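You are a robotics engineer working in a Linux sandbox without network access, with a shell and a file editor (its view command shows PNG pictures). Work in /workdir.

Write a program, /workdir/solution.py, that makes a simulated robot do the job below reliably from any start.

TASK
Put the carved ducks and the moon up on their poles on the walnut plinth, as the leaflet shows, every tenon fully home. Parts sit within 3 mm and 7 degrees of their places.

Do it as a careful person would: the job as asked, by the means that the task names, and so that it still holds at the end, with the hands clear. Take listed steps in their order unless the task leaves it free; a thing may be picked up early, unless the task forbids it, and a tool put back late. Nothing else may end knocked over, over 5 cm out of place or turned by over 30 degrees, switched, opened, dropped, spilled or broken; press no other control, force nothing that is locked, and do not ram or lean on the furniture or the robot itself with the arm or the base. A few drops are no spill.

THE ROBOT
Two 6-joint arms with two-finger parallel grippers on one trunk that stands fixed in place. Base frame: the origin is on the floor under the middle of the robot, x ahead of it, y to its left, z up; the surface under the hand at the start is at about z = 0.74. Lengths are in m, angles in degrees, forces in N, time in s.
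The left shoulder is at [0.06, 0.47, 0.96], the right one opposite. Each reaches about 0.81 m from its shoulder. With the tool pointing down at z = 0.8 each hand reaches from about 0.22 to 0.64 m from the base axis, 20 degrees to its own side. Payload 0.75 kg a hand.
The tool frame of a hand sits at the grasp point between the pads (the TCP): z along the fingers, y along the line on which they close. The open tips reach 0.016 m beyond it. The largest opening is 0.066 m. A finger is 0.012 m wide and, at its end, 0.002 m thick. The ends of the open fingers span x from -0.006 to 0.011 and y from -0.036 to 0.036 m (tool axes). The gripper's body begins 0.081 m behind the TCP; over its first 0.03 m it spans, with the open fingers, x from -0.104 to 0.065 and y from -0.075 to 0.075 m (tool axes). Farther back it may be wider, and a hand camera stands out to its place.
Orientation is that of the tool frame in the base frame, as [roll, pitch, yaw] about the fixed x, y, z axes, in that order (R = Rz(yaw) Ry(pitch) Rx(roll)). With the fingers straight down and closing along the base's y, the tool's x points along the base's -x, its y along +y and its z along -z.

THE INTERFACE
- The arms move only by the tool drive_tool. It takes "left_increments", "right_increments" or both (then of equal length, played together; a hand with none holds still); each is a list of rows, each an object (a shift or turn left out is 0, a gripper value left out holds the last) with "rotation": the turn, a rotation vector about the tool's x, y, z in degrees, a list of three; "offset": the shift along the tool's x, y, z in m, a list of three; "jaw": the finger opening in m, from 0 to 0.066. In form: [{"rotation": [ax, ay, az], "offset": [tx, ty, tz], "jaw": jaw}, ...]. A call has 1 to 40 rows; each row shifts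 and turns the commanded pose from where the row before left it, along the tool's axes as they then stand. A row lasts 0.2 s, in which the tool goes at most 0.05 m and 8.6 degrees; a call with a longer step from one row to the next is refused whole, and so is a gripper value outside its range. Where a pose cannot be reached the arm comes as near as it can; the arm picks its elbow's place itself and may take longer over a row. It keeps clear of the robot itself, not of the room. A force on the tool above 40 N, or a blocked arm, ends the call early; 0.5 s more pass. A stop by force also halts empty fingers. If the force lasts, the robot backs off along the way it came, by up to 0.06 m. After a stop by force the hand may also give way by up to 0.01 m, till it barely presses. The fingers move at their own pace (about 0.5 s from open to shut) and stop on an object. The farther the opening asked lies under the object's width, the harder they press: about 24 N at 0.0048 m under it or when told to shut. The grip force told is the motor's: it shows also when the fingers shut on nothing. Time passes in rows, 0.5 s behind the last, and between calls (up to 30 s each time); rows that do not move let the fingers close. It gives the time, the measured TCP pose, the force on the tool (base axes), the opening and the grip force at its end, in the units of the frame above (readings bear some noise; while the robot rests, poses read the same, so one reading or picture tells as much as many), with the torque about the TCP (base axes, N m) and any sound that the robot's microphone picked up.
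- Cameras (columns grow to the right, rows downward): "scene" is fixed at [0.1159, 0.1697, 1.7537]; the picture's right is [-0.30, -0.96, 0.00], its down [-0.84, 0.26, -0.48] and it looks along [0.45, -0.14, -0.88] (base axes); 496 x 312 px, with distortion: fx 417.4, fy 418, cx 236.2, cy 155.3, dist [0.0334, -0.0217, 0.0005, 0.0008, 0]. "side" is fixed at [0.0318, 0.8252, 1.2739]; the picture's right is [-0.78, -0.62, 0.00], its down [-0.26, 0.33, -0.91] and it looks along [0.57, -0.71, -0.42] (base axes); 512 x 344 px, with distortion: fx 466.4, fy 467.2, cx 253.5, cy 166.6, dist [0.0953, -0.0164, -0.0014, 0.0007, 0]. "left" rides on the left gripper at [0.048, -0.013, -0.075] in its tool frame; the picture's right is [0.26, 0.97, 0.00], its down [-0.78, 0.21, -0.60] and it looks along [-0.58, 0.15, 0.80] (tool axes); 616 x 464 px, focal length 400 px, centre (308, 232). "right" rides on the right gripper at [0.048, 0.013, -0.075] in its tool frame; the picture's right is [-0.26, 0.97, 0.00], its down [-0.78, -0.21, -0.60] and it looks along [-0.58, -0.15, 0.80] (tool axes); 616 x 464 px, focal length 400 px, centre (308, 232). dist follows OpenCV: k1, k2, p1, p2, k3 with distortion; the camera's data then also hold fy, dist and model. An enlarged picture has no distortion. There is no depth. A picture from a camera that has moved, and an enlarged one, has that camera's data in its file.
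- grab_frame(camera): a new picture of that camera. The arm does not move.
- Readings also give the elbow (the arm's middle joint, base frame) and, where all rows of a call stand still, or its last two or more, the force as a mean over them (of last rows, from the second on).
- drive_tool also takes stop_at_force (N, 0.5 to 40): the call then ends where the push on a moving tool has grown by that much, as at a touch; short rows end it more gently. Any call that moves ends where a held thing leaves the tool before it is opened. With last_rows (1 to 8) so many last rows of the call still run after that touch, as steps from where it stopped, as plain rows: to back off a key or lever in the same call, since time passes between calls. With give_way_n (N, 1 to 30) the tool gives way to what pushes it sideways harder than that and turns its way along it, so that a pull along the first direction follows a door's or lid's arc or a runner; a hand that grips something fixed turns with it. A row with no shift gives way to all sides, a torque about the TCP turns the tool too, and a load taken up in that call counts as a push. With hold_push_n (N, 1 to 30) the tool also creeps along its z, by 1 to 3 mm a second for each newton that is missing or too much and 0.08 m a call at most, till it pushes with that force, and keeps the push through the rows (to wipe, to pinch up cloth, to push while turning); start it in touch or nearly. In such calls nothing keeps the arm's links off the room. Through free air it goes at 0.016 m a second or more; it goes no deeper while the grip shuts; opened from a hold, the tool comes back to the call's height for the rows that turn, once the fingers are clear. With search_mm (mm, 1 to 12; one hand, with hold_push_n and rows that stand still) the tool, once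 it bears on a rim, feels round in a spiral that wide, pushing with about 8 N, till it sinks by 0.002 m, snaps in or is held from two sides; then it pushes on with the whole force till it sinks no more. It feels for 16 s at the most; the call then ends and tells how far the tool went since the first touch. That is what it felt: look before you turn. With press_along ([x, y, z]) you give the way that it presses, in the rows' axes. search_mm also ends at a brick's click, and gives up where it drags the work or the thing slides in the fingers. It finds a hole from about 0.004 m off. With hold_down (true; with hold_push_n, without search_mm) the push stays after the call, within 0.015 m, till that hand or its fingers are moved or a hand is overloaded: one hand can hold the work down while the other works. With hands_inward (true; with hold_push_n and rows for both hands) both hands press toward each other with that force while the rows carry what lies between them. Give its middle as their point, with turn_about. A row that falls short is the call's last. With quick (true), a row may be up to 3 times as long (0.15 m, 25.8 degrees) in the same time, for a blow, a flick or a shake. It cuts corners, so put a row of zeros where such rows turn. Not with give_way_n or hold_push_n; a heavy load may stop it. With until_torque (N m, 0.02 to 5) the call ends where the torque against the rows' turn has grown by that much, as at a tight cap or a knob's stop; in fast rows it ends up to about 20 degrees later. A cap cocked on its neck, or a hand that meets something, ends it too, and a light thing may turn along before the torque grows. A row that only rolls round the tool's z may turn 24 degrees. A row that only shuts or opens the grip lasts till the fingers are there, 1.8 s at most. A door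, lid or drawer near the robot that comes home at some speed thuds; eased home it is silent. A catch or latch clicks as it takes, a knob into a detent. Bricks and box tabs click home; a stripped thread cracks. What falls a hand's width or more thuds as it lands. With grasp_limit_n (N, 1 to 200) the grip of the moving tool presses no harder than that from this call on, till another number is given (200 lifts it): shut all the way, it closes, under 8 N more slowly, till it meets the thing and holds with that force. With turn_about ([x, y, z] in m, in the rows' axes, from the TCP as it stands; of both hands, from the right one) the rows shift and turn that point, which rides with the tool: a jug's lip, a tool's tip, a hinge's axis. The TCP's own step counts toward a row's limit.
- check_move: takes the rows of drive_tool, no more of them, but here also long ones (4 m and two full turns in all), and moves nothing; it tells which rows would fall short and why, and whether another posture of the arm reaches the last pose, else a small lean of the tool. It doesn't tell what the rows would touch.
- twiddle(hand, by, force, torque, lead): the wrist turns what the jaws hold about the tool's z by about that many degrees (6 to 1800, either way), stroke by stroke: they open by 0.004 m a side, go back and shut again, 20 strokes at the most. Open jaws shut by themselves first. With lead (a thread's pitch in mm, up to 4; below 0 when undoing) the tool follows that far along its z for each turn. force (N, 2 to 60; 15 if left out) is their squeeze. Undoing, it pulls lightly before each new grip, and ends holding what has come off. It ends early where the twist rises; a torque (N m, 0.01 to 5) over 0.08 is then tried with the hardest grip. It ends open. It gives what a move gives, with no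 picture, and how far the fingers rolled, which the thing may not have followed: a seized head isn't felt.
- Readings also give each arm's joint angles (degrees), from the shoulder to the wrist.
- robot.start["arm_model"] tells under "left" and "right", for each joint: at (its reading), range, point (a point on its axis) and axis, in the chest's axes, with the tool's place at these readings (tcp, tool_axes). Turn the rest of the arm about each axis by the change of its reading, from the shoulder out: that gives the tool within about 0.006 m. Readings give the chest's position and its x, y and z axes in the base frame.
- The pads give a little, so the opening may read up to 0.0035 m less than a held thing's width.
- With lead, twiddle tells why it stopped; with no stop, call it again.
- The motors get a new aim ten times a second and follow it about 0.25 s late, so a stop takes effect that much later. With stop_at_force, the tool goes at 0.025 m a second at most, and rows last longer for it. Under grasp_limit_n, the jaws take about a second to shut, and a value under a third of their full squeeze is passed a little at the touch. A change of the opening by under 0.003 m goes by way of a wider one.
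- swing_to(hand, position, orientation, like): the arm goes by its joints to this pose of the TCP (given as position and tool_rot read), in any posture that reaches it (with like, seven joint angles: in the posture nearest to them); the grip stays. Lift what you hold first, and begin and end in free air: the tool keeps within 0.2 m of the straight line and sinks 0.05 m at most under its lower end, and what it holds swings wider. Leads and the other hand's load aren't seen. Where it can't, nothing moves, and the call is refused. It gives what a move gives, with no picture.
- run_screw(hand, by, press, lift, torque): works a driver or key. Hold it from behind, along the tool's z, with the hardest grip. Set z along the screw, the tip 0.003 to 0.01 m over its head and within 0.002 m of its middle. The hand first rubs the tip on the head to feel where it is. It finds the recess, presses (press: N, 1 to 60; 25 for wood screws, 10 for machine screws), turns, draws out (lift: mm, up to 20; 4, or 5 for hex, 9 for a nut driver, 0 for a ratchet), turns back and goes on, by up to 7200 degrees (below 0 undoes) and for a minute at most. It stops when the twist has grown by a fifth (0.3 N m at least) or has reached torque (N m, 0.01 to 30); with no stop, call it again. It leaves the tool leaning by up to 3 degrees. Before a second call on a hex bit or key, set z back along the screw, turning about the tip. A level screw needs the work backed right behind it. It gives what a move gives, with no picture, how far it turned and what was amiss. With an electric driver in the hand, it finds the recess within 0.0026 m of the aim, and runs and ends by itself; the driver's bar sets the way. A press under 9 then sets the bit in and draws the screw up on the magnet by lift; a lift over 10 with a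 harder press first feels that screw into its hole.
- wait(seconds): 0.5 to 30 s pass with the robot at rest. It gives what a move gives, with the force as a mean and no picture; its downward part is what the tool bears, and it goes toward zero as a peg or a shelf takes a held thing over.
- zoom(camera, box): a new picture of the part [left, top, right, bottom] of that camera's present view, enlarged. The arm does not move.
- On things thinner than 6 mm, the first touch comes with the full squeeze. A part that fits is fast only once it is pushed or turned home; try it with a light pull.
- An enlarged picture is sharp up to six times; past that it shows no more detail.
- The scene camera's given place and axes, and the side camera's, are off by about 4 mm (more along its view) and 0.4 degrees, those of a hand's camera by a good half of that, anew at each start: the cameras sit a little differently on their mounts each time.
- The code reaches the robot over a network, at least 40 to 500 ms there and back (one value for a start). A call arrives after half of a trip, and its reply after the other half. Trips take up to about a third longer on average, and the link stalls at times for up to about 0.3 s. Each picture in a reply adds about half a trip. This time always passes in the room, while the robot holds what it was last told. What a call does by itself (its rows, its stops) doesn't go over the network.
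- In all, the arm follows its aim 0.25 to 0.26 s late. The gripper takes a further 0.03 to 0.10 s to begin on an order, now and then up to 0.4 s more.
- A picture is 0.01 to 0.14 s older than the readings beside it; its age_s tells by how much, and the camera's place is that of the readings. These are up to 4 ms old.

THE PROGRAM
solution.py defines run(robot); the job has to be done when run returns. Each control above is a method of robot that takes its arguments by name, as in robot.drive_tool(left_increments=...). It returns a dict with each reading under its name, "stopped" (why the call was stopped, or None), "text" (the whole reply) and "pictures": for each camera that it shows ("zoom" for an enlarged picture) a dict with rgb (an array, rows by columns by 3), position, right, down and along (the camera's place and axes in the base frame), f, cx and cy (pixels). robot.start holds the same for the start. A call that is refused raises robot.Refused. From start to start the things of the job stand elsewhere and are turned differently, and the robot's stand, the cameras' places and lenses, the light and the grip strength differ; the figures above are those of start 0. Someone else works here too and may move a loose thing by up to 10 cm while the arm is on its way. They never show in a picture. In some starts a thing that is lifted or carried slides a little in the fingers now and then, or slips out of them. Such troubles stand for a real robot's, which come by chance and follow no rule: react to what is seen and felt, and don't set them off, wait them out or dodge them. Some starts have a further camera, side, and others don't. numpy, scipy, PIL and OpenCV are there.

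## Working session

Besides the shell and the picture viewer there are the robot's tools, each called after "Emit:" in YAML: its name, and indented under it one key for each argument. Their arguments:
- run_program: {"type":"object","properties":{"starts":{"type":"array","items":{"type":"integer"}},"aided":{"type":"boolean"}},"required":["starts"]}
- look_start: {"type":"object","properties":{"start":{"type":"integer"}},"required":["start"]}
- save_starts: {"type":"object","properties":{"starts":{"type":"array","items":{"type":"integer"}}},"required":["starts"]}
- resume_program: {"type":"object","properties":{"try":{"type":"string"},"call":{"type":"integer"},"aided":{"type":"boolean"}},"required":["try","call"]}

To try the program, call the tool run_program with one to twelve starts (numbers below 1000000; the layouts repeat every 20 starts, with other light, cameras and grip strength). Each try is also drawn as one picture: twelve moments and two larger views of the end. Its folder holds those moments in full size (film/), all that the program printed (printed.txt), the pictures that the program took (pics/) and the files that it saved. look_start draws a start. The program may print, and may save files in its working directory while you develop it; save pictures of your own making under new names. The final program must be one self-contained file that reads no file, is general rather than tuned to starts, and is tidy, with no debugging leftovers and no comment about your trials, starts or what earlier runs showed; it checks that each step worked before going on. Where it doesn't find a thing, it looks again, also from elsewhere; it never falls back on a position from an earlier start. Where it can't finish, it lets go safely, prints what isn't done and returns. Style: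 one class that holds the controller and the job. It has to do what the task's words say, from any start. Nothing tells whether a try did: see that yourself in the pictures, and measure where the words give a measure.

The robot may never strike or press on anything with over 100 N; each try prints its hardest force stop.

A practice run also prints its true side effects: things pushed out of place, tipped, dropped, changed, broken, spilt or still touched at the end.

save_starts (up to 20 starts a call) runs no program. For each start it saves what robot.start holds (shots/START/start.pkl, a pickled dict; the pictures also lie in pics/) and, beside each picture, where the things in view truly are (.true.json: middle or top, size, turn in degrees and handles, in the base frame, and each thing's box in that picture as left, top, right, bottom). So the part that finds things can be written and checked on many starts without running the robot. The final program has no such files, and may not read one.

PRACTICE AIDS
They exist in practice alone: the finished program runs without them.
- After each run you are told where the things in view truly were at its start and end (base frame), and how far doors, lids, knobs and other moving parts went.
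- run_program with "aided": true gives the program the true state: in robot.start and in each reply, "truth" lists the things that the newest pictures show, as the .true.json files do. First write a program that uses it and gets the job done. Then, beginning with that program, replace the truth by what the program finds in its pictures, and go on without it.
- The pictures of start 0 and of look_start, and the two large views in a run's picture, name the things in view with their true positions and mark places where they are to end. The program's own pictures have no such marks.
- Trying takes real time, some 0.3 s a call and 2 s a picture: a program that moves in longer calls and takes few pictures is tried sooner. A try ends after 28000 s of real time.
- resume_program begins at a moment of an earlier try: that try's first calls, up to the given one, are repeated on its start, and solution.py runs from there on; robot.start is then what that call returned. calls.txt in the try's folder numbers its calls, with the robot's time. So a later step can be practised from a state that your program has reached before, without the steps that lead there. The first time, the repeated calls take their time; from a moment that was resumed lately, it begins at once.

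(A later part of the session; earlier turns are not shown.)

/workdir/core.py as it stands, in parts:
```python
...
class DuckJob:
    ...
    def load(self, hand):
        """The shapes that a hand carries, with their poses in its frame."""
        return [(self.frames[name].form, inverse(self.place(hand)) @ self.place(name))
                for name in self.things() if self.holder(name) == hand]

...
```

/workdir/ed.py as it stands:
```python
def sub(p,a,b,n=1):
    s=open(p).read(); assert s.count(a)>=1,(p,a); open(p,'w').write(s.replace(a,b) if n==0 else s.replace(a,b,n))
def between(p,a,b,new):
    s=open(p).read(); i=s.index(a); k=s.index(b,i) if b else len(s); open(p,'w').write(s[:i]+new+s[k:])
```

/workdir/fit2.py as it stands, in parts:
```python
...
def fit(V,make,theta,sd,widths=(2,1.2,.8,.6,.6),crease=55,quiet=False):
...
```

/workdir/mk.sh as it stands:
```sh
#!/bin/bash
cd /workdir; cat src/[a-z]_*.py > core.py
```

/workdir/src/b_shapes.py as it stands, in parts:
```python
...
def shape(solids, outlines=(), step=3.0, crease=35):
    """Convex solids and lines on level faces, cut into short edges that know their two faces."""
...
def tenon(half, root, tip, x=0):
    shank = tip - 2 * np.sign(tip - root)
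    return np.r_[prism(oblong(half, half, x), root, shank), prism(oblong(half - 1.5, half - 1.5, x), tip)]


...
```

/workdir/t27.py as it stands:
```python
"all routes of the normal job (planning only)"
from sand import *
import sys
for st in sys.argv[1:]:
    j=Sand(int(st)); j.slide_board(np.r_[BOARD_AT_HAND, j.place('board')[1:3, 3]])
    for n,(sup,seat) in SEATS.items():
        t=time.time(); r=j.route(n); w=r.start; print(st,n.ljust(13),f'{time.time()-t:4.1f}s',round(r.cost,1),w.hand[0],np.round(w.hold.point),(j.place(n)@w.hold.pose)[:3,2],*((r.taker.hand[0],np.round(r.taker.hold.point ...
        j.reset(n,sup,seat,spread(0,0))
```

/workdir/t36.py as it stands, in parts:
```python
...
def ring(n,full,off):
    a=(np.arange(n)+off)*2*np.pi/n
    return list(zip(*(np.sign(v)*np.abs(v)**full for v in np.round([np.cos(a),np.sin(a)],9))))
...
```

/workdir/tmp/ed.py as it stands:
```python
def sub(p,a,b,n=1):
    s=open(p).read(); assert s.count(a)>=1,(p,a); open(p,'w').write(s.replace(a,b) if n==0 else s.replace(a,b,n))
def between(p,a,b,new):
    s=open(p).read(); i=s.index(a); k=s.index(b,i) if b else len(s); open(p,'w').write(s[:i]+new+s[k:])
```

```bash
cd /workdir; ls runs | tail -12; grep -h -A40 "===== install .* head" runs/026_start58/notes.txt runs/026_start41/notes.txt runs/026_start49/notes.txt | grep -E "route|shut|in hand|seated" | cut -c1-170 | head -50
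```

```text
024_start35
024_start37
024_start38
025_start26
026_start41
026_start43
026_start46
026_start49
026_start52
026_start55
026_start57
026_start58
[1370] route pale head 1.7s cost 2.9 right (-3, 0, 24) [-0.27 -0.65 -0.71]
[1384] shut [0.03 0.48 0.99 0.09 0.04 0.2 ] [-1.  -1.5  0.5] [ 0.05 -0.13 -0.02] 12.6 30.7
[1390] in hand [-1.92 -0.41  1.11 -1.19  2.13  0.14] [0.61 0.46 0.61 0.64 0.6  0.3 ] 12.6 31.2
[1390] route pale head 0.0s cost 1.1 right None [-0.27 -0.65 -0.71]
[1443] route cherry head 5.0s cost 7.3 right (-1, 0, 39.5) [ 0.01  0.5  -0.86] -> left (-3, 0, 18)
[1458] shut [-0.05 -0.43  1.12 -0.04  0.08 -0.22] [ 0.2 -0.4  0.4] [-0.05 -0.02 -0.04] 13.100000000000001 31.1
[1464] in hand [-0.13  2.01  1.21  3.2   0.13  0.31] [1.07 1.66 0.71 2.3  1.49 0.55] 13.100000000000001 31.1
[1464] route cherry head 2.3s cost 6.3 right None [ 0.01  0.5  -0.87] -> left (-3, 0, 18)
[1483] shut [-1.48 -0.35  0.49  0.11 -0.3   0.01] [-2.2  1.7  0.5] [-0.04  0.04  0.12] 13.799999999999999 30.6
[1491] in hand [-1.72 -1.15  1.09 -2.33  3.79 -0.95] [0.2  0.49 0.18 0.61 0.22 0.52] 13.100000000000001 30.9
[1491] route cherry head 0.0s cost 1.3 left None [-0.12 -0.64 -0.76]
[1526] route cherry head 7.4s cost 4.3 left (0, 0, -8) [-0.03 -0.04 -1.  ] -> right (-3, 0, 18)
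[1543] shut [ 0.58 -0.43  0.9  -0.18  0.14 -0.51] [ 2.9 -1.3 -0.6] [0.05 0.1  0.09] 7.0 31.3
[1549] in hand [ 0.57 -0.93  0.63 -5.08  0.19  5.6 ] [0.36 1.21 0.28 3.26 0.89 2.76] 7.0 30.6
[1549] route cherry head 9.4s cost 4.1 left None [-0.03 -0.04 -1.  ] -> right (-1, 0, 39.5)
[1566] shut [-0.59 -0.84  0.61  0.38 -0.04 -0.18] [-1.4 -0.3  0.1] [-0.01 -0.07 -0.13] 13.4 31.0
[1574] in hand [ 0.6  -1.07  0.47 -2.53  0.39 -0.95] [0.52 0.2  0.51 0.26 0.19 0.35] 13.4 31.3
[1574] route cherry head 1.7s cost 6.0 right None [-0.44  0.67 -0.6 ] -> left (-3, 0, 18)
[1591] shut [-1.03 -0.6   1.12  0.2   0.18 -0.2 ] [-0.1 -0.1  0.2] [-0.07 -0.07  0.17] 13.700000000000001 31.0
[1599] in hand [-1.31 -2.26  1.07 -1.33  4.19  0.1 ] [0.19 0.43 0.18 0.47 0.22 0.39] 13.299999999999999 30.6
[1599] route cherry head 0.0s cost 1.7 left None [-0.1  -0.63 -0.77]
[1632] route walnut head 2.6s cost 7.3 right (-1, 0, 39.5) [-0.  0. -1.] -> left (-3, 0, 18)
[1647] shut [ 0.39  1.27 -0.11 -0.43  0.15 -0.03] [-2.5 -1.   0.2] [ 0.   -0.05 -0.09] 13.2 31.2
[1653] in hand [-0.96  1.54 -0.91  1.91 -0.15 -0.25] [0.44 0.27 0.66 0.4  0.42 0.41] 13.2 31.6
[1653] route walnut head 0.8s cost 5.9 right None [ 0.    0.01 -1.  ] -> left (-3, 0, 18)
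[1672] shut [ 0.43 -0.26  0.45  0.1   0.04  0.25] [-1.8  1.6 -0.4] [0.   0.01 0.12] 13.5 30.8
[1680] in hand [-1.03 -1.47 -1.   -1.2   2.38  0.74] [0.19 0.42 0.19 0.43 0.22 0.41] 13.5 31.1
[1680] route walnut head 0.0s cost 1.5 left None [-0.46 -0.7  -0.54]
[1714] route walnut head 2.0s cost 7.5 left (-3, 0, 21) [ 0.04  0.02 -1.  ]
[1728] shut [-0.67 -0.63  0.01  0.24 -0.05 -0.19] [ 1.  -2.8 -0.4] [0.09 0.04 0.09] 12.7 30.3
[1734] in hand [-1.49 -0.87  0.2  -0.78  3.04 -0.61] [0.21 0.56 0.21 0.7  0.31 1.  ] 12.7 30.7
[1734] route walnut head 0.0s cost 0.9 left None [ 0.05  0.01 -1.  ]
[1765] seated [ 0.08 -0.1   0.01  0.05 -0.1   0.64]
[1765] route black head 1.7s cost 7.2 right (-1, 0, 39.5) [ 0.    0.01 -1.  ] -> left (-3, 0, 18)
[1782] shut [ 1.01  1.53 -1.92 -0.58  0.24  0.01] [8.9 5.3 0.5] [-0.02  0.09 -0.06] 13.5 31.0
[1788] in hand [ 1.   -1.05 -1.37 -1.31  0.05  0.41] [0.38 0.24 0.74 0.34 0.33 0.4 ] 13.5 30.8
[1788] route black head 1.2s cost 5.5 right None [ 0.02  0.01 -1.  ] -> left (-3, 0, 18)
[1807] shut [ 0.64 -0.55  0.86 -0.16  0.14  0.02] [-3.   2.   0.3] [-0.03 -0.05  0.13] 13.6 31.0
[1815] in hand [-1.64  1.16 -1.02  1.28  2.85 -0.09] [0.27 0.4  0.19 0.37 0.24 0.39] 13.5 31.3
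[1815] route black head 0.0s cost 1.2 left None [-0.45 -0.72 -0.52]
[1477] route pale head 4.0s cost 8.8 right (-1, 0, 39.5) [ 0.01  0.5  -0.86] -> left (-3, 0, 18)
[1493] shut [ 1.03  0.63  0.83 -0.31  0.07 -0.2 ] [2.9 2.1 0.3] [ 0.   -0.11 -0.08] 13.100000000000001 32.9
[1499] in hand [ 1.25  2.28 -0.77  3.57 -0.12  0.54] [1.02 1.62 0.72 2.26 1.42 0.5 ] 13.100000000000001 32.7
[1499] route pale head 1.2s cost 7.7 right None [ 0.01  0.5  -0.86] -> left (-3, 0, 18)
[1535] route pale head 4.0s cost 7.8 right (0, 0, -8) [-0.05 -0.52 -0.85] -> left (-3, 0, 18)
[1549] shut [-0.65 -0.64  1.77 -0.04 -0.48  0.13] [-2.1 -2.5 -0.3] [ 0.08 -0.09  0.03] 6.7 32.2
[850] route cherry head 4.7s cost 7.9 right (-1, 0, 39.5) [ 0.01  0.26 -0.97] -> left (-3, 0, 18)
[864] shut [ 0.35  1.76  0.88 -0.39  0.18  0.  ] [-1.5 -0.1  0.3] [ 0.01 -0.09 -0.07] 13.4 25.7
[870] in hand [-0.51  1.71  1.06  2.48  0.47 -0.66] [0.41 0.23 0.58 0.33 0.23 0.36] 13.4 26.5
[870] route cherry head 1.6s cost 6.9 right None [ 0.01  0.26 -0.97] -> left (-3, 0, 18)
```

```bash
cd /workdir; cat > t37.py <<'E'
from fit2 import *
import os,sys
from t36 import ring
def maker(nb,ob):
    def make(t):
        N=t[:12].reshape(4,3); S=t[12:32].reshape(5,4); B=t[32:44].reshape(3,4); fs,fb=t[44:46]
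        neck=[[(x+a*c,a*s,z) for c,s in ring(8,1,.5)] for x,z,a in N]
        lofts=[[(x,s*half,z+c*h) for x,z,half,h in ribs for c,s in ring(n,f,o)] for ribs,n,f,o in ((S,12,fs,.5),(B,nb,fb,ob))]
        return [np.array(q,float) for q in (neck[0]+neck[1],neck[1]+neck[2],neck[2]+neck[3],*lofts,tenon(4,0,-HEAD_TENON))],[]
    return make
th0=np.r_[np.ravel([(0,0,7.1),(-2.8,14.5,6.6),(-3.2,24,6.5),(-3.1,34,6.6)]),np.ravel([(-12.1,38.6,3,3.6),(-7.1,38.7,6.9,8.5),(2.9,39.6,7.5,9.6),(7.5,39.9,6.5,8),(11.9,40.2,5,5.9)]),np.ravel([(11.8,39.7,4.4,4),(22.2,41.7,3.9,2.2),(33,44.6,2,1.3)]),.75,.7]
sd=np.r_[np.ones(44),.1,.1]; sd[1]=.01
for cfg in [(12,.5),(8,.5)]:
    V=pickle.load(open('/tmp/Vhead.pkl','rb'))
    th,s=fit(V,maker(*cfg),th0,sd,(1.5,1,.7,.6),quiet=True)
    print(cfg,np.mean([(o.share,o.rms) for o in V if hasattr(o,'rms')],0).round(3).tolist()); np.set_printoptions(precision=1,linewidth=200); print(th[:12],th[12:32],th[32:44],th[44:].round(2).tolist(),sep='\n',flush=True)
E
time python3 t37.py
```

```text
(12, 0.5) [0.868, 0.101]
[-0.1  0.   7.1 -3.1 16.1  6.5 -3.1 24.1  6.5 -3.1 34.   6.6]
[-12.1  38.6   3.    3.6  -7.1  38.7   6.9   8.5   2.8  39.6   7.5   9.5   7.4  39.9   6.3   7.7  11.9  40.2   5.    6. ]
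[12.7 39.8  4.4  3.8 22.2 41.7  3.9  2.2 33.  44.7  2.   1.3]
[0.76, 0.67]
(8, 0.5) [0.864, 0.105]
[-0.1  0.   7.1 -3.1 16.2  6.5 -3.1 24.1  6.5 -3.1 34.   6.6]
[-12.1  38.6   3.    3.6  -7.1  38.7   6.9   8.5   2.8  39.6   7.5   9.5   7.4  40.    6.3   7.7  11.9  40.2   5.    6. ]
[12.2 39.7  4.4  3.7 22.4 41.5  3.9  1.8 33.  44.7  1.9  1.3]
[0.76, 0.56]
real	0m35.545s
user	0m25.863s
sys	0m0.690s
```

```bash
cd /workdir; python3 - <<'E'
from ed import *
between('src/b_shapes.py','    def ring(corners, fullness):','    return shape([neck[0]','''    def ring(corners, fullness):
        angles = (np.arange(corners) + 0.5) * 2 * np.pi / corners
        return zip(*(np.sign(v) * np.abs(v) ** fullness for v in (np.cos(angles), np.sin(angles))))

    neck = [[(x + radius * c, radius * s, z) for c, s in ring(8, 1)]
            for x, z, radius in ((0, 0, 7.1), (-3.1, 16.2, 6.5), (-3.1, 34, 6.6))]
    skull = [(-12.1, 38.6, 3.0, 3.6), (-7.1, 38.7, 6.9, 8.5), (2.9, 39.6, 7.5, 9.6), (11.9, 40.2, 5.0, 5.9)]
    beak = [(11.9, 39.7, 4.4, 3.9), (22.2, 41.7, 3.9, 2.2), (33.0, 44.7, 2.0, 1.3)]
    lofts = [[(x, s * half, z + c * height) for x, z, half, height in ribs for c, s in ring(12, fullness)]
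             for ribs, fullness in ((skull, 0.76), (beak, 0.67))]
''')
E
./mk.sh; for s in 41 43 52 55 57; do echo "== $s"; grep -vE "^Setback|checkpoint" runs/026_start$s/printed.txt | cut -c1-150 | head -48; done
```

```text
== 41
[0] plan {'longP': (0, 0.73), 'cherryB': (0, 0.62), 'walnutH': (1, 0.52), 'paleH': (0, 0.18), 'moon': (0, 0.2)}
[167] STOP dropped on purpose []
[167] t=279 FAIL install long pole Setback('the long pole slipped out of the fingers') drive:898<follow:911<travel:1102<approach:1482<mount:1663<insta
[199] found long pole True table [485.47 403.74 773.11] z [-0.08  1.   -0.02] pics 10
[218] t=354 FAIL install long pole Setback('the fingers missed the long pole') grasp:1503<take:1509<install:1705
[243] found long pole True table [485.17 406.18 771.09] z [-0.11  0.99  0.09] pics 3
[247] t=392 FAIL install long pole Setback('the long pole is not where it was') see:1014<grasp:1493<take:1509<install:1705
[279] found long pole True table [589.93 320.05 773.68] z [-0.03  0.96 -0.28] pics 10
[463] STOP dropped on purpose []
[463] t=747 FAIL install moon Setback('the moon slipped out of the fingers') drive:898<follow:911<travel:1102<approach:1482<mount:1663<install:1710
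[495] found moon True table [656.72 416.04 753.46] z [-0.75 -0.63  0.19] pics 10
[578] STOP stopped in row 4 (left hand): the held thing left the tool; the commanded pose is now the measured one []
[578] ['heard: thud']
[578] t=918 FAIL install moon Setback('the moon slipped out of the fingers') drive:898<follow:911<glide:927<sinks:1658<mount:1671<install:1710
[579] STOP stopped in row 1 (left hand): the held thing left the tool; the commanded pose is now the measured one []
[613] found moon True table [576.45  51.9  797.55] z [ 0.68 -0.49  0.55] pics 10
[613] NO GRIP moon
[613] stroke left [ 0.87  0.   -0.5 ] [-120.    0.    0.]
[617] t=975 FAIL install moon Setback('the moon is not where it was') see:1014<rake:1582<install:1703
[642] found moon True table [576.28  52.04 798.02] z [ 0.68 -0.48  0.55] pics 3
[642] t=1002 FAIL install moon Setback('the moon cannot be passed on') roundabout:1282<route:1267<install:1701
[642] GIVEN UP moon
[799] t=1213 FAIL install walnut body Setback('the walnut body did not go into its seat') mount:1681<install:1710
[934] t=1386 FAIL install walnut body Setback('the walnut body did not go into its seat') mount:1681<install:1710
[1073] t=1574 FAIL install walnut body Setback('the walnut body did not go into its seat') mount:1681<install:1710
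[1104] found walnut body True table [359.86 220.66 756.68] z [-0.9  -0.08 -0.42] pics 3
[1391] STOP dropped on purpose []
[1391] t=2094 FAIL install cherry body Setback('the cherry body slipped out of the fingers') drive:898<follow:911<travel:1102<approach:1482<install:17
[1423] found cherry body True table [386.13 114.89 759.21] z [-0.  0.  1.] pics 10
[1502] STOP dropped on purpose []
[1502] t=2261 FAIL install pale head Setback('the pale head slipped out of the fingers') drive:898<follow:911<travel:1102<approach:1482<install:1707
[1535] found pale head True table [ 381.11 -197.72  778.21] z [ 0.06 -0.96  0.28] pics 10
[1555] t=2325 FAIL install pale head Setback('the pale head is not where it was') see:1014<take:1518<install:1705
[1561] t=2335 FAIL recover pale head False Setback('the pale head cannot be laid down') lay_aside:1617<recover:1736
[1563] t=2338 FAIL recover pale head True Setback('the pale head cannot be laid down') lay_aside:1617<recover:1736
[1563] GIVEN UP pale head
Stopping: the pale head cannot be laid down.
Not done: cherry head, walnut head, black head.
survey:51 middleP:79 longestP:94 longP:55 longP:40 longP:34 longP:27 longP:12 longP:42 longP:75 paleB:182 moon:56 moon:33 moon:137 moon:44 moon:13 moo
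== 43
[0] plan {'middleP': (0, 0.55), 'cherryB': (0, 0.62), 'cherryH': (0, 0.64), 'blackH': (0, 0.72), 'moon': (0, 0.74)}
[57] STOP dropped on purpose []
[57] t=99 FAIL install middle pole Setback('the middle pole slipped out of the fingers') drive:898<follow:911<travel:1102<approach:1482<mount:1663<ins
[90] found middle pole True table [455.72 299.32 746.96] z [ 0.3  -0.95  0.  ] pics 10
[374] STOP dropped on purpose []
[374] t=660 FAIL install moon Setback('the moon slipped out of the fingers') drive:898<follow:911<travel:1102<approach:1482<mount:1663<install:1710
[407] found moon True table [553.6  365.51 775.3 ] z [-0.   -0.16  0.99] pics 10
[546] t=921 FAIL install moon Setback('the moon did not go into its seat') mount:1681<install:1710
[685] t=1144 FAIL install moon Setback('the moon did not go into its seat') mount:1681<install:1710
[688] t=1160 FAIL recover moon True Setback('the moon cannot be laid down') lay_aside:1617<recover:1736
[688] GIVEN UP moon
Stopping: the moon cannot be laid down.
Not done: walnut body, short pole, shortest pole, black body, cherry body, pale head, cherry head, walnut head, black head.
survey:56 middleP:43 middleP:42 middleP:79 longestP:96 longP:98 paleB:184 moon:60 moon:41 moon:221 moon:38 moon:184 moon:16 real 2177 cpu 382 MB 276
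== 52
[0] plan {'longestP': (0, 0.89), 'paleB': (1, 0.72), 'walnutH': (0, 0.43), 'cherryH': (0, 0.64), 'moon': (0, 0.15)}
[115] STOP dropped on purpose []
[115] t=224 FAIL install longest pole Setback('the left arm was stopped on its way') drive:900<follow:911<travel:1102<approach:1482<mount:1663<install
[157] found longest pole True table [342.53 107.88 748.5 ] z [ 0.28  0.96 -0.  ] pics 10
[345] STOP dropped on purpose []
[345] t=689 FAIL install pale body Setback('the pale body slipped out of the fingers') drive:898<follow:911<travel:1102<approach:1482<mount:1663<insta
[380] found pale body True table [367.25 181.67 780.23] z [-0.99  0.13 -0.07] pics 13
[384] t=770 FAIL install pale body Setback('the pale body is not where it was') see:1014<grasp:1493<take:1509<install:1705
[417] found pale body True table [370.06 186.63 755.57] z [-0.99  0.16 -0.01] pics 10
[497] STOP dropped on purpose []
[497] t=990 FAIL install moon Setback('the moon slipped out of the fingers') drive:898<follow:911<travel:1102<approach:1482<mount:1663<install:1710
[531] found moon True table [638.28 592.09 763.87] z [ 0.02  0.29 -0.96] pics 11
[764] t=1555 FAIL install moon Setback('the moon never came to a grip that suits its seat') install:1711
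[814] t=1648 FAIL install moon Setback('the moon cannot be passed on') roundabout:1282<route:1267<install:1701
[816] t=1655 FAIL recover moon True Setback('the moon cannot be laid down') lay_aside:1617<recover:1736
[816] GIVEN UP moon
Stopping: the moon cannot be laid down.
Not done: walnut body, short pole, shortest pole, black body, cherry body, pale head, cherry head, walnut head, black head.
survey:66 middleP:96 longestP:62 longestP:80 longestP:99 longP:120 paleB:166 paleB:70 paleB:11 paleB:59 paleB:93 moon:68 moon:55 moon:511 moon:34 moon
== 55
[0] plan {'middleP': (0, 0.9), 'walnutB': (0, 0.71), 'walnutH': (0, 0.84), 'cherryH': (1, 0.91), 'moon': (0, 0.72)}
[60] STOP dropped on purpose []
[60] t=122 FAIL install middle pole Setback('the middle pole slipped out of the fingers') drive:898<follow:911<travel:1102<approach:1482<mount:1663<in
[93] found middle pole True table [583.67   3.57 785.75] z [-0.08  1.    0.  ] pics 10
[425] STOP dropped on purpose []
[425] t=876 FAIL install moon Setback('the moon slipped out of the fingers') drive:898<follow:911<travel:1102<approach:1482<mount:1663<install:1710
[458] found moon True table [677.27 214.25 763.26] z [-0.71  0.18 -0.68] pics 10
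[458] t=928 FAIL install moon Setback('the moon cannot be passed on') roundabout:1282<route:1267<install:1701
[484] found moon True table [676.61 214.15 763.14] z [-0.71  0.2  -0.68] pics 3
[484] t=966 FAIL install moon Setback('the moon cannot be passed on') roundabout:1282<route:1267<install:1701
[509] found moon True table [676.59 214.14 763.12] z [-0.71  0.2  -0.68] pics 3
[509] t=1003 FAIL install moon Setback('the moon cannot be passed on') roundabout:1282<route:1267<install:1701
[509] GIVEN UP moon
[533] STOP dropped on purpose []
[533] t=1060 FAIL install walnut body Setback('the walnut body slipped out of the fingers') drive:898<follow:911<travel:1102<approach:1482<install:170
[565] found walnut body True table [345.87  10.58 755.99] z [-0.7   0.72 -0.  ] pics 10
[1066] STOP dropped on purpose []
[1066] t=2193 FAIL install cherry head Setback('the cherry head slipped out of the fingers') drive:898<follow:911<travel:1102<approach:1482<mount:1663
[1134] found cherry head True table [ 491.69 -199.56  813.15] z [-0.01  0.02  1.  ] pics 45
[1137] t=2457 FAIL install cherry head Setback('the cherry head is not where it was') see:1014<grasp:1493<take:1509<install:1705
[1236] found cherry head True table [ 489.93 -199.76  843.45] z [ 0.21 -0.29 -0.94] pics 67
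[1240] t=2837 FAIL install cherry head Setback('the cherry head is not where it was') see:1014<grasp:1493<take:1509<install:1705
[1278] found cherry head True table [ 487.25 -189.99  834.46] z [ 0.35 -0.73 -0.58] pics 15
[1282] t=2922 FAIL install cherry head Setback('the cherry head is not where it was') see:1014<grasp:1493<take:1509<install:1705
[1282] GIVEN UP cherry head
[1308] STOP dropped on purpose []
[1308] t=2985 FAIL install walnut head Setback('the walnut head slipped out of the fingers') drive:898<follow:911<travel:1102<approach:1482<install:17
[1340] found walnut head True table [460.65 -16.06 748.01] z [-0.99 -0.14  0.01] pics 10
[1562] t=3464 FAIL install walnut head Setback('the walnut head never came to a grip that suits its seat') install:1711
[1933] found cherry head True table [497.85 197.84 881.94] z [-0.29  0.05  0.96] pics 67
All parts are home.
survey:68 middleP:54 middleP:54 middleP:161 longestP:121 longP:114 paleB:234 moon:70 moon:52 moon:0 moon:38 moon:0 moon:38 moon:0 walnutB:50 walnutB:6
== 57
[0] plan {'longP': (0, 0.86), 'walnutB': (1, 0.92), 'paleH': (0, 0.77), 'walnutH': (1, 0.65)}
[167] STOP dropped on purpose []
[167] t=322 FAIL install long pole Setback('the left arm was stopped on its way') drive:900<follow:911<travel:1102<approach:1482<mount:1663<install:17
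[172] t=332 FAIL recover long pole False Setback('the long pole cannot be laid down') lay_aside:1617<recover:1736
[177] t=345 FAIL recover long pole False Setback('the long pole cannot be laid down') lay_aside:1617<recover:1736
[179] t=354 FAIL recover long pole True Setback('the long pole cannot be laid down') lay_aside:1617<recover:1736
[179] GIVEN UP long pole
Stopping: the long pole cannot be laid down.
Not done: pale body, moon, short pole, shortest pole, black body, cherry body, pale head, cherry head, black head.
survey:59 middleP:99 longestP:106 longP:57 longP:10 longP:13 longP:9 real 670 cpu 129 MB 247
```

```bash
cd /workdir; awk '/^\[345\]/,/^\[385\]/' runs/026_start52/notes.txt | cut -c1-140 | grep -v "^\[3[5-7][0-9]\] measure.*0\.[0-4][0-9]*}" | head -60
```

```text
[345] STOP dropped on purpose []
[345] t=689 FAIL install pale body Setback('the pale body slipped out of the fingers') drive:898<follow:911<travel:1102<approach:1482<mount:
[345] ===== recover pale body False t=689
[347] FIND plinth
[348] measure 102 scene {'plinth': 0.88}
[352] pic 103 scene f922 1.6s plinth:88 board:82 rack:83 middleP:81 longestP:82 longP:80 moon:85 walnutB:86 shortestP:77 cherryB:86
[352] pic 104 side f929 0.7s plinth:64 board:78 rack:79 middleP:78 longestP:78 longP:82 moon:83 walnutB:85 shortP:82 shortestP:83 cherryB:86
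[352] found plinth True table [554.53 127.56 758.23] z [-0.  0.  1.] pics 3
[352] FIND board
[353] measure 105 scene {'board': 0.83}
[357] pic 106 scene f896 1.4s plinth:85 board:82 middleP:77 longestP:74 walnutB:87 blackB:89 cherryB:86 paleH:85 cherryH:89 walnutH:86 black
[357] pic 107 side f1114 0.5s plinth:81 board:77 middleP:78 longestP:78 walnutB:86 cherryB:87 walnutH:86 blackH:83
[357] found board True table [ 466.14 -160.27  750.87] z [-0.  0.  1.] pics 3
[357] FIND rack
[358] measure 108 scene {'rack': 0.84}
[361] pic 109 scene f1156 1.5s plinth:89 rack:84 longP:83 moon:84 shortP:82 shortestP:81
[361] pic 110 side f879 0.6s plinth:64 board:67 rack:81 middleP:85 longestP:82 longP:82 moon:83 shortP:83 shortestP:81
[361] found rack True table [575.77 412.58 751.9 ] z [0. 0. 1.] pics 3
[361] FIND middle pole
[362] measure 111 scene {'middle pole': 0.88}
[366] pic 112 scene f1905 0.4s plinth:88 board:85 middleP:88 longestP:86 walnutB:85
[366] pic 113 side f2200 0.3s plinth:81 board:65 middleP:75 longestP:78 longP:83 walnutB:87 cherryB:82 blackH:80
[366] found middle pole True plinth [589.23  12.24 824.37] z [-0. -0.  1.] pics 3
[366] FIND pale body
[367] measure 114 scene {}
[370] measure 117 side {}
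[375] measure 122 scene {'pale body': 0.5}
[377] measure 124 scene {'pale body': 0.71}
[377] measure 124 scene {'pale body': 0.72}
[377] measure 124 scene {'pale body': 0.51}
[377] measure 124 scene {'pale body': 0.76}
[377] measure 124 scene {'pale body': 0.72}
[377] measure 124 scene {'pale body': 0.76}
[377] measure 124 scene {'pale body': 0.76}
[380] pic 125 scene f2244 0.6s paleB:77
[380] pic 126 side f2097 0.6s plinth:0 paleB:0
[380] found pale body True table [367.25 181.67 780.23] z [-0.99  0.13 -0.07] pics 13
[380] checkpoint i_pale_body_2
[380] ===== install pale body t=759
[380] route pale body 1.8s cost 4.4 left (26, 0, 15.4) [ 0.14  0.64 -0.76]
[380] grasp pale body left
[384] pic 127 left f400 0.8s plinth:90 paleB:52
[384] RECALL pale body 0.52
[384] measure 127 left {'pale body': 0.56}
[384] recall pale body 0.52
[384] t=770 FAIL install pale body Setback('the pale body is not where it was') see:1014<grasp:1493<take:1509<install:1705
[384] ===== recover pale body False t=770
[386] FIND plinth
[387] measure 128 scene {'plinth': 0.88}
[391] pic 129 scene f922 1.9s plinth:88 board:82 rack:83 middleP:81 longestP:82 longP:82 paleB:83 moon:86 walnutB:87 shortestP:78 cherryB:86
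[391] pic 130 side f929 1.8s plinth:64 board:78 rack:79 middleP:79 longestP:77 longP:81 paleB:18 moon:83 walnutB:85 shortP:82 shortestP:83 c
[391] found plinth True table [554.47 127.61 758.16] z [-0.  0.  1.] pics 3
[391] FIND board
[392] measure 131 scene {'board': 0.83}
[396] pic 132 scene f896 1.3s plinth:85 board:82 middleP:77 longestP:72 walnutB:87 blackB:89 cherryB:86 paleH:85 cherryH:89 walnutH:85 black
[396] pic 133 side f1114 0.8s plinth:81 board:75 middleP:79 longestP:78 paleB:12 walnutB:87 cherryB:87 walnutH:85 blackH:82
[396] found board True table [ 466.14 -160.29  750.86] z [-0.  0.  1.] pics 3
[396] FIND rack
[397] measure 134 scene {'rack': 0.85}
[400] pic 135 scene f1156 1.4s plinth:89 rack:85 longP:83 moon:84 shortP:82 shortestP:80
```

```bash
cd /workdir; cat t28.py; cat sand.py; cat t27.py
```

```text
"offline sandbox: an ideal robot with the true layout"
import pickle,time
from core import *
import shapes as SH
from views import truth_of
np.set_printoptions(precision=2,suppress=True,linewidth=200)
class Refused(Exception): pass
class Sand(DuckJob):
    def __init__(s,st,survey=True):
        super().__init__(Record(wait=lambda **k:0,Refused=Refused,start=pickle.load(open(f'/workdir/shots/{st}/start.pkl','rb')))); s.G=SH.groups(truth_of(st))
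        if survey: s.survey()
    def find(s,name):
        if name in BASES and s.middle(name)[2]>2: s.reset(name,'table',inverse(s.place('table'))@s.G[name],spread(0,0))
        return True
    def deal(s,names,parent,slots,costs,cov):
        order=(4,0,2,1,3,5) if parent=='rack' else (0,3,2,1) if 'body' in names[0] else (3,2,1,0)
        super().deal(names,parent,slots,-np.eye(len(names))[list(order)],cov)
    def weigh(s,name,parent,base,cov): s.reset(name,parent,base,cov); return 0
    def tone_of(s,v,n): return np.zeros(3)
    def picture(s,camera,*a,**k): return s.lenses[camera]
    def measure(s,view,names): return {n:.9 for n in names}
    def look(s,cameras,*a,**k): s.views=[s.lenses[c] for c in cameras]; return {n:.9 for n in s.things()}
    def follow(s,hand,stations,**k): s.angles[hand]=stations[-1]; s.aim[hand]=stations[-1]+SAG; return s.drive(hand,stations,**k)
    def drive(s,hand,stations,jaw=None,**k):
        if jaw is not None: s.reply[hand+'_grip_width']=jaw or s.opening(hand)-SPARE-MM
        return Truecat: t28.py: No such file or directory
cat: t27.py: No such file or directory
```

```bash
cd /workdir; cat t7.py; python3 - <<'E'
import glob,re,collections,pickle,numpy as np
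own=collections.defaultdict(list); oth=collections.defaultdict(list)
for f in sorted(glob.glob('runs/026_start*/snap/*.pkl'))[::3]:
    d=pickle.load(open(f,'rb'))
    for n,v in d['shares'].items():
        p=d['after']['frames'][n][0]
        if p in('left','right') and d['camera'] in('left','right'):
            (own if p==d['camera'] else oth)[n.split()[-1]+('*' if 'black' in n else '')].append(v)
for k in own: print(k,len(own[k]),np.percentile(own[k],[2,10,50]).round(2),len(oth[k]),np.percentile(oth[k],[2,10,50]).round(2))
E
```

```text
from sand import *
import sys,traceback
class S2(Sand):
    def route(s,n):
        t=time.time(); r=super().route(n); w=r.start
        if not s.holder(n) or time.time()-t>8: print('route',n,f'{time.time()-t:.1f}s',round(r.cost,1),w.hand,np.round(w.hold.point or 0),(s.place(n)@w.hold.pose)[:3,2],r.taker and r.taker.hand)
        return r
    def travel(s,h,goal,jaw=None,pace=1):
        try:
            t=time.time(); super().travel(h,goal,jaw); t=time.time()-t
            if t>2: print('   travel',h,round(t,1))
        except Setback:
            ob=s.obstacles(h)
            print(''.join(traceback.format_stack()[-5:-1]))
            for q in (s.angles[h],goal): print((q/DEG).round(),arm_links(h,q).tool[:3,3],[[round(gap_between([l],[o])*1000) for l in s.limbs(h,q,jaw)] for o in ob if gap_between(s.limbs(h,q,jaw),[o])<.015])
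            raise
    def watch(s,h,*a,**k):
        r=super().watch(h,*a,**k)
        if not r: print('   NO WATCH',h,a[1])
        return r
for st in sys.argv[1:]:
    t=time.time(); j=S2(int(st),False); j.work(); print(st,'board',j.place('board')[:3,3],f'{time.time()-t:.0f}s')
pole 54 [0.47 0.69 0.85] 35 [0.   0.78 0.84]
body 71 [0.73 0.76 0.82] 79 [0.53 0.56 0.74]
moon 20 [0.71 0.72 0.78] 26 [0.58 0.74 0.83]
body* 10 [0.77 0.78 0.82] 15 [0.66 0.71 0.81]
head 24 [0.76 0.76 0.79] 44 [0.68 0.74 0.84]
head* 7 [0.73 0.75 0.81] 10 [0.77 0.79 0.83]
```

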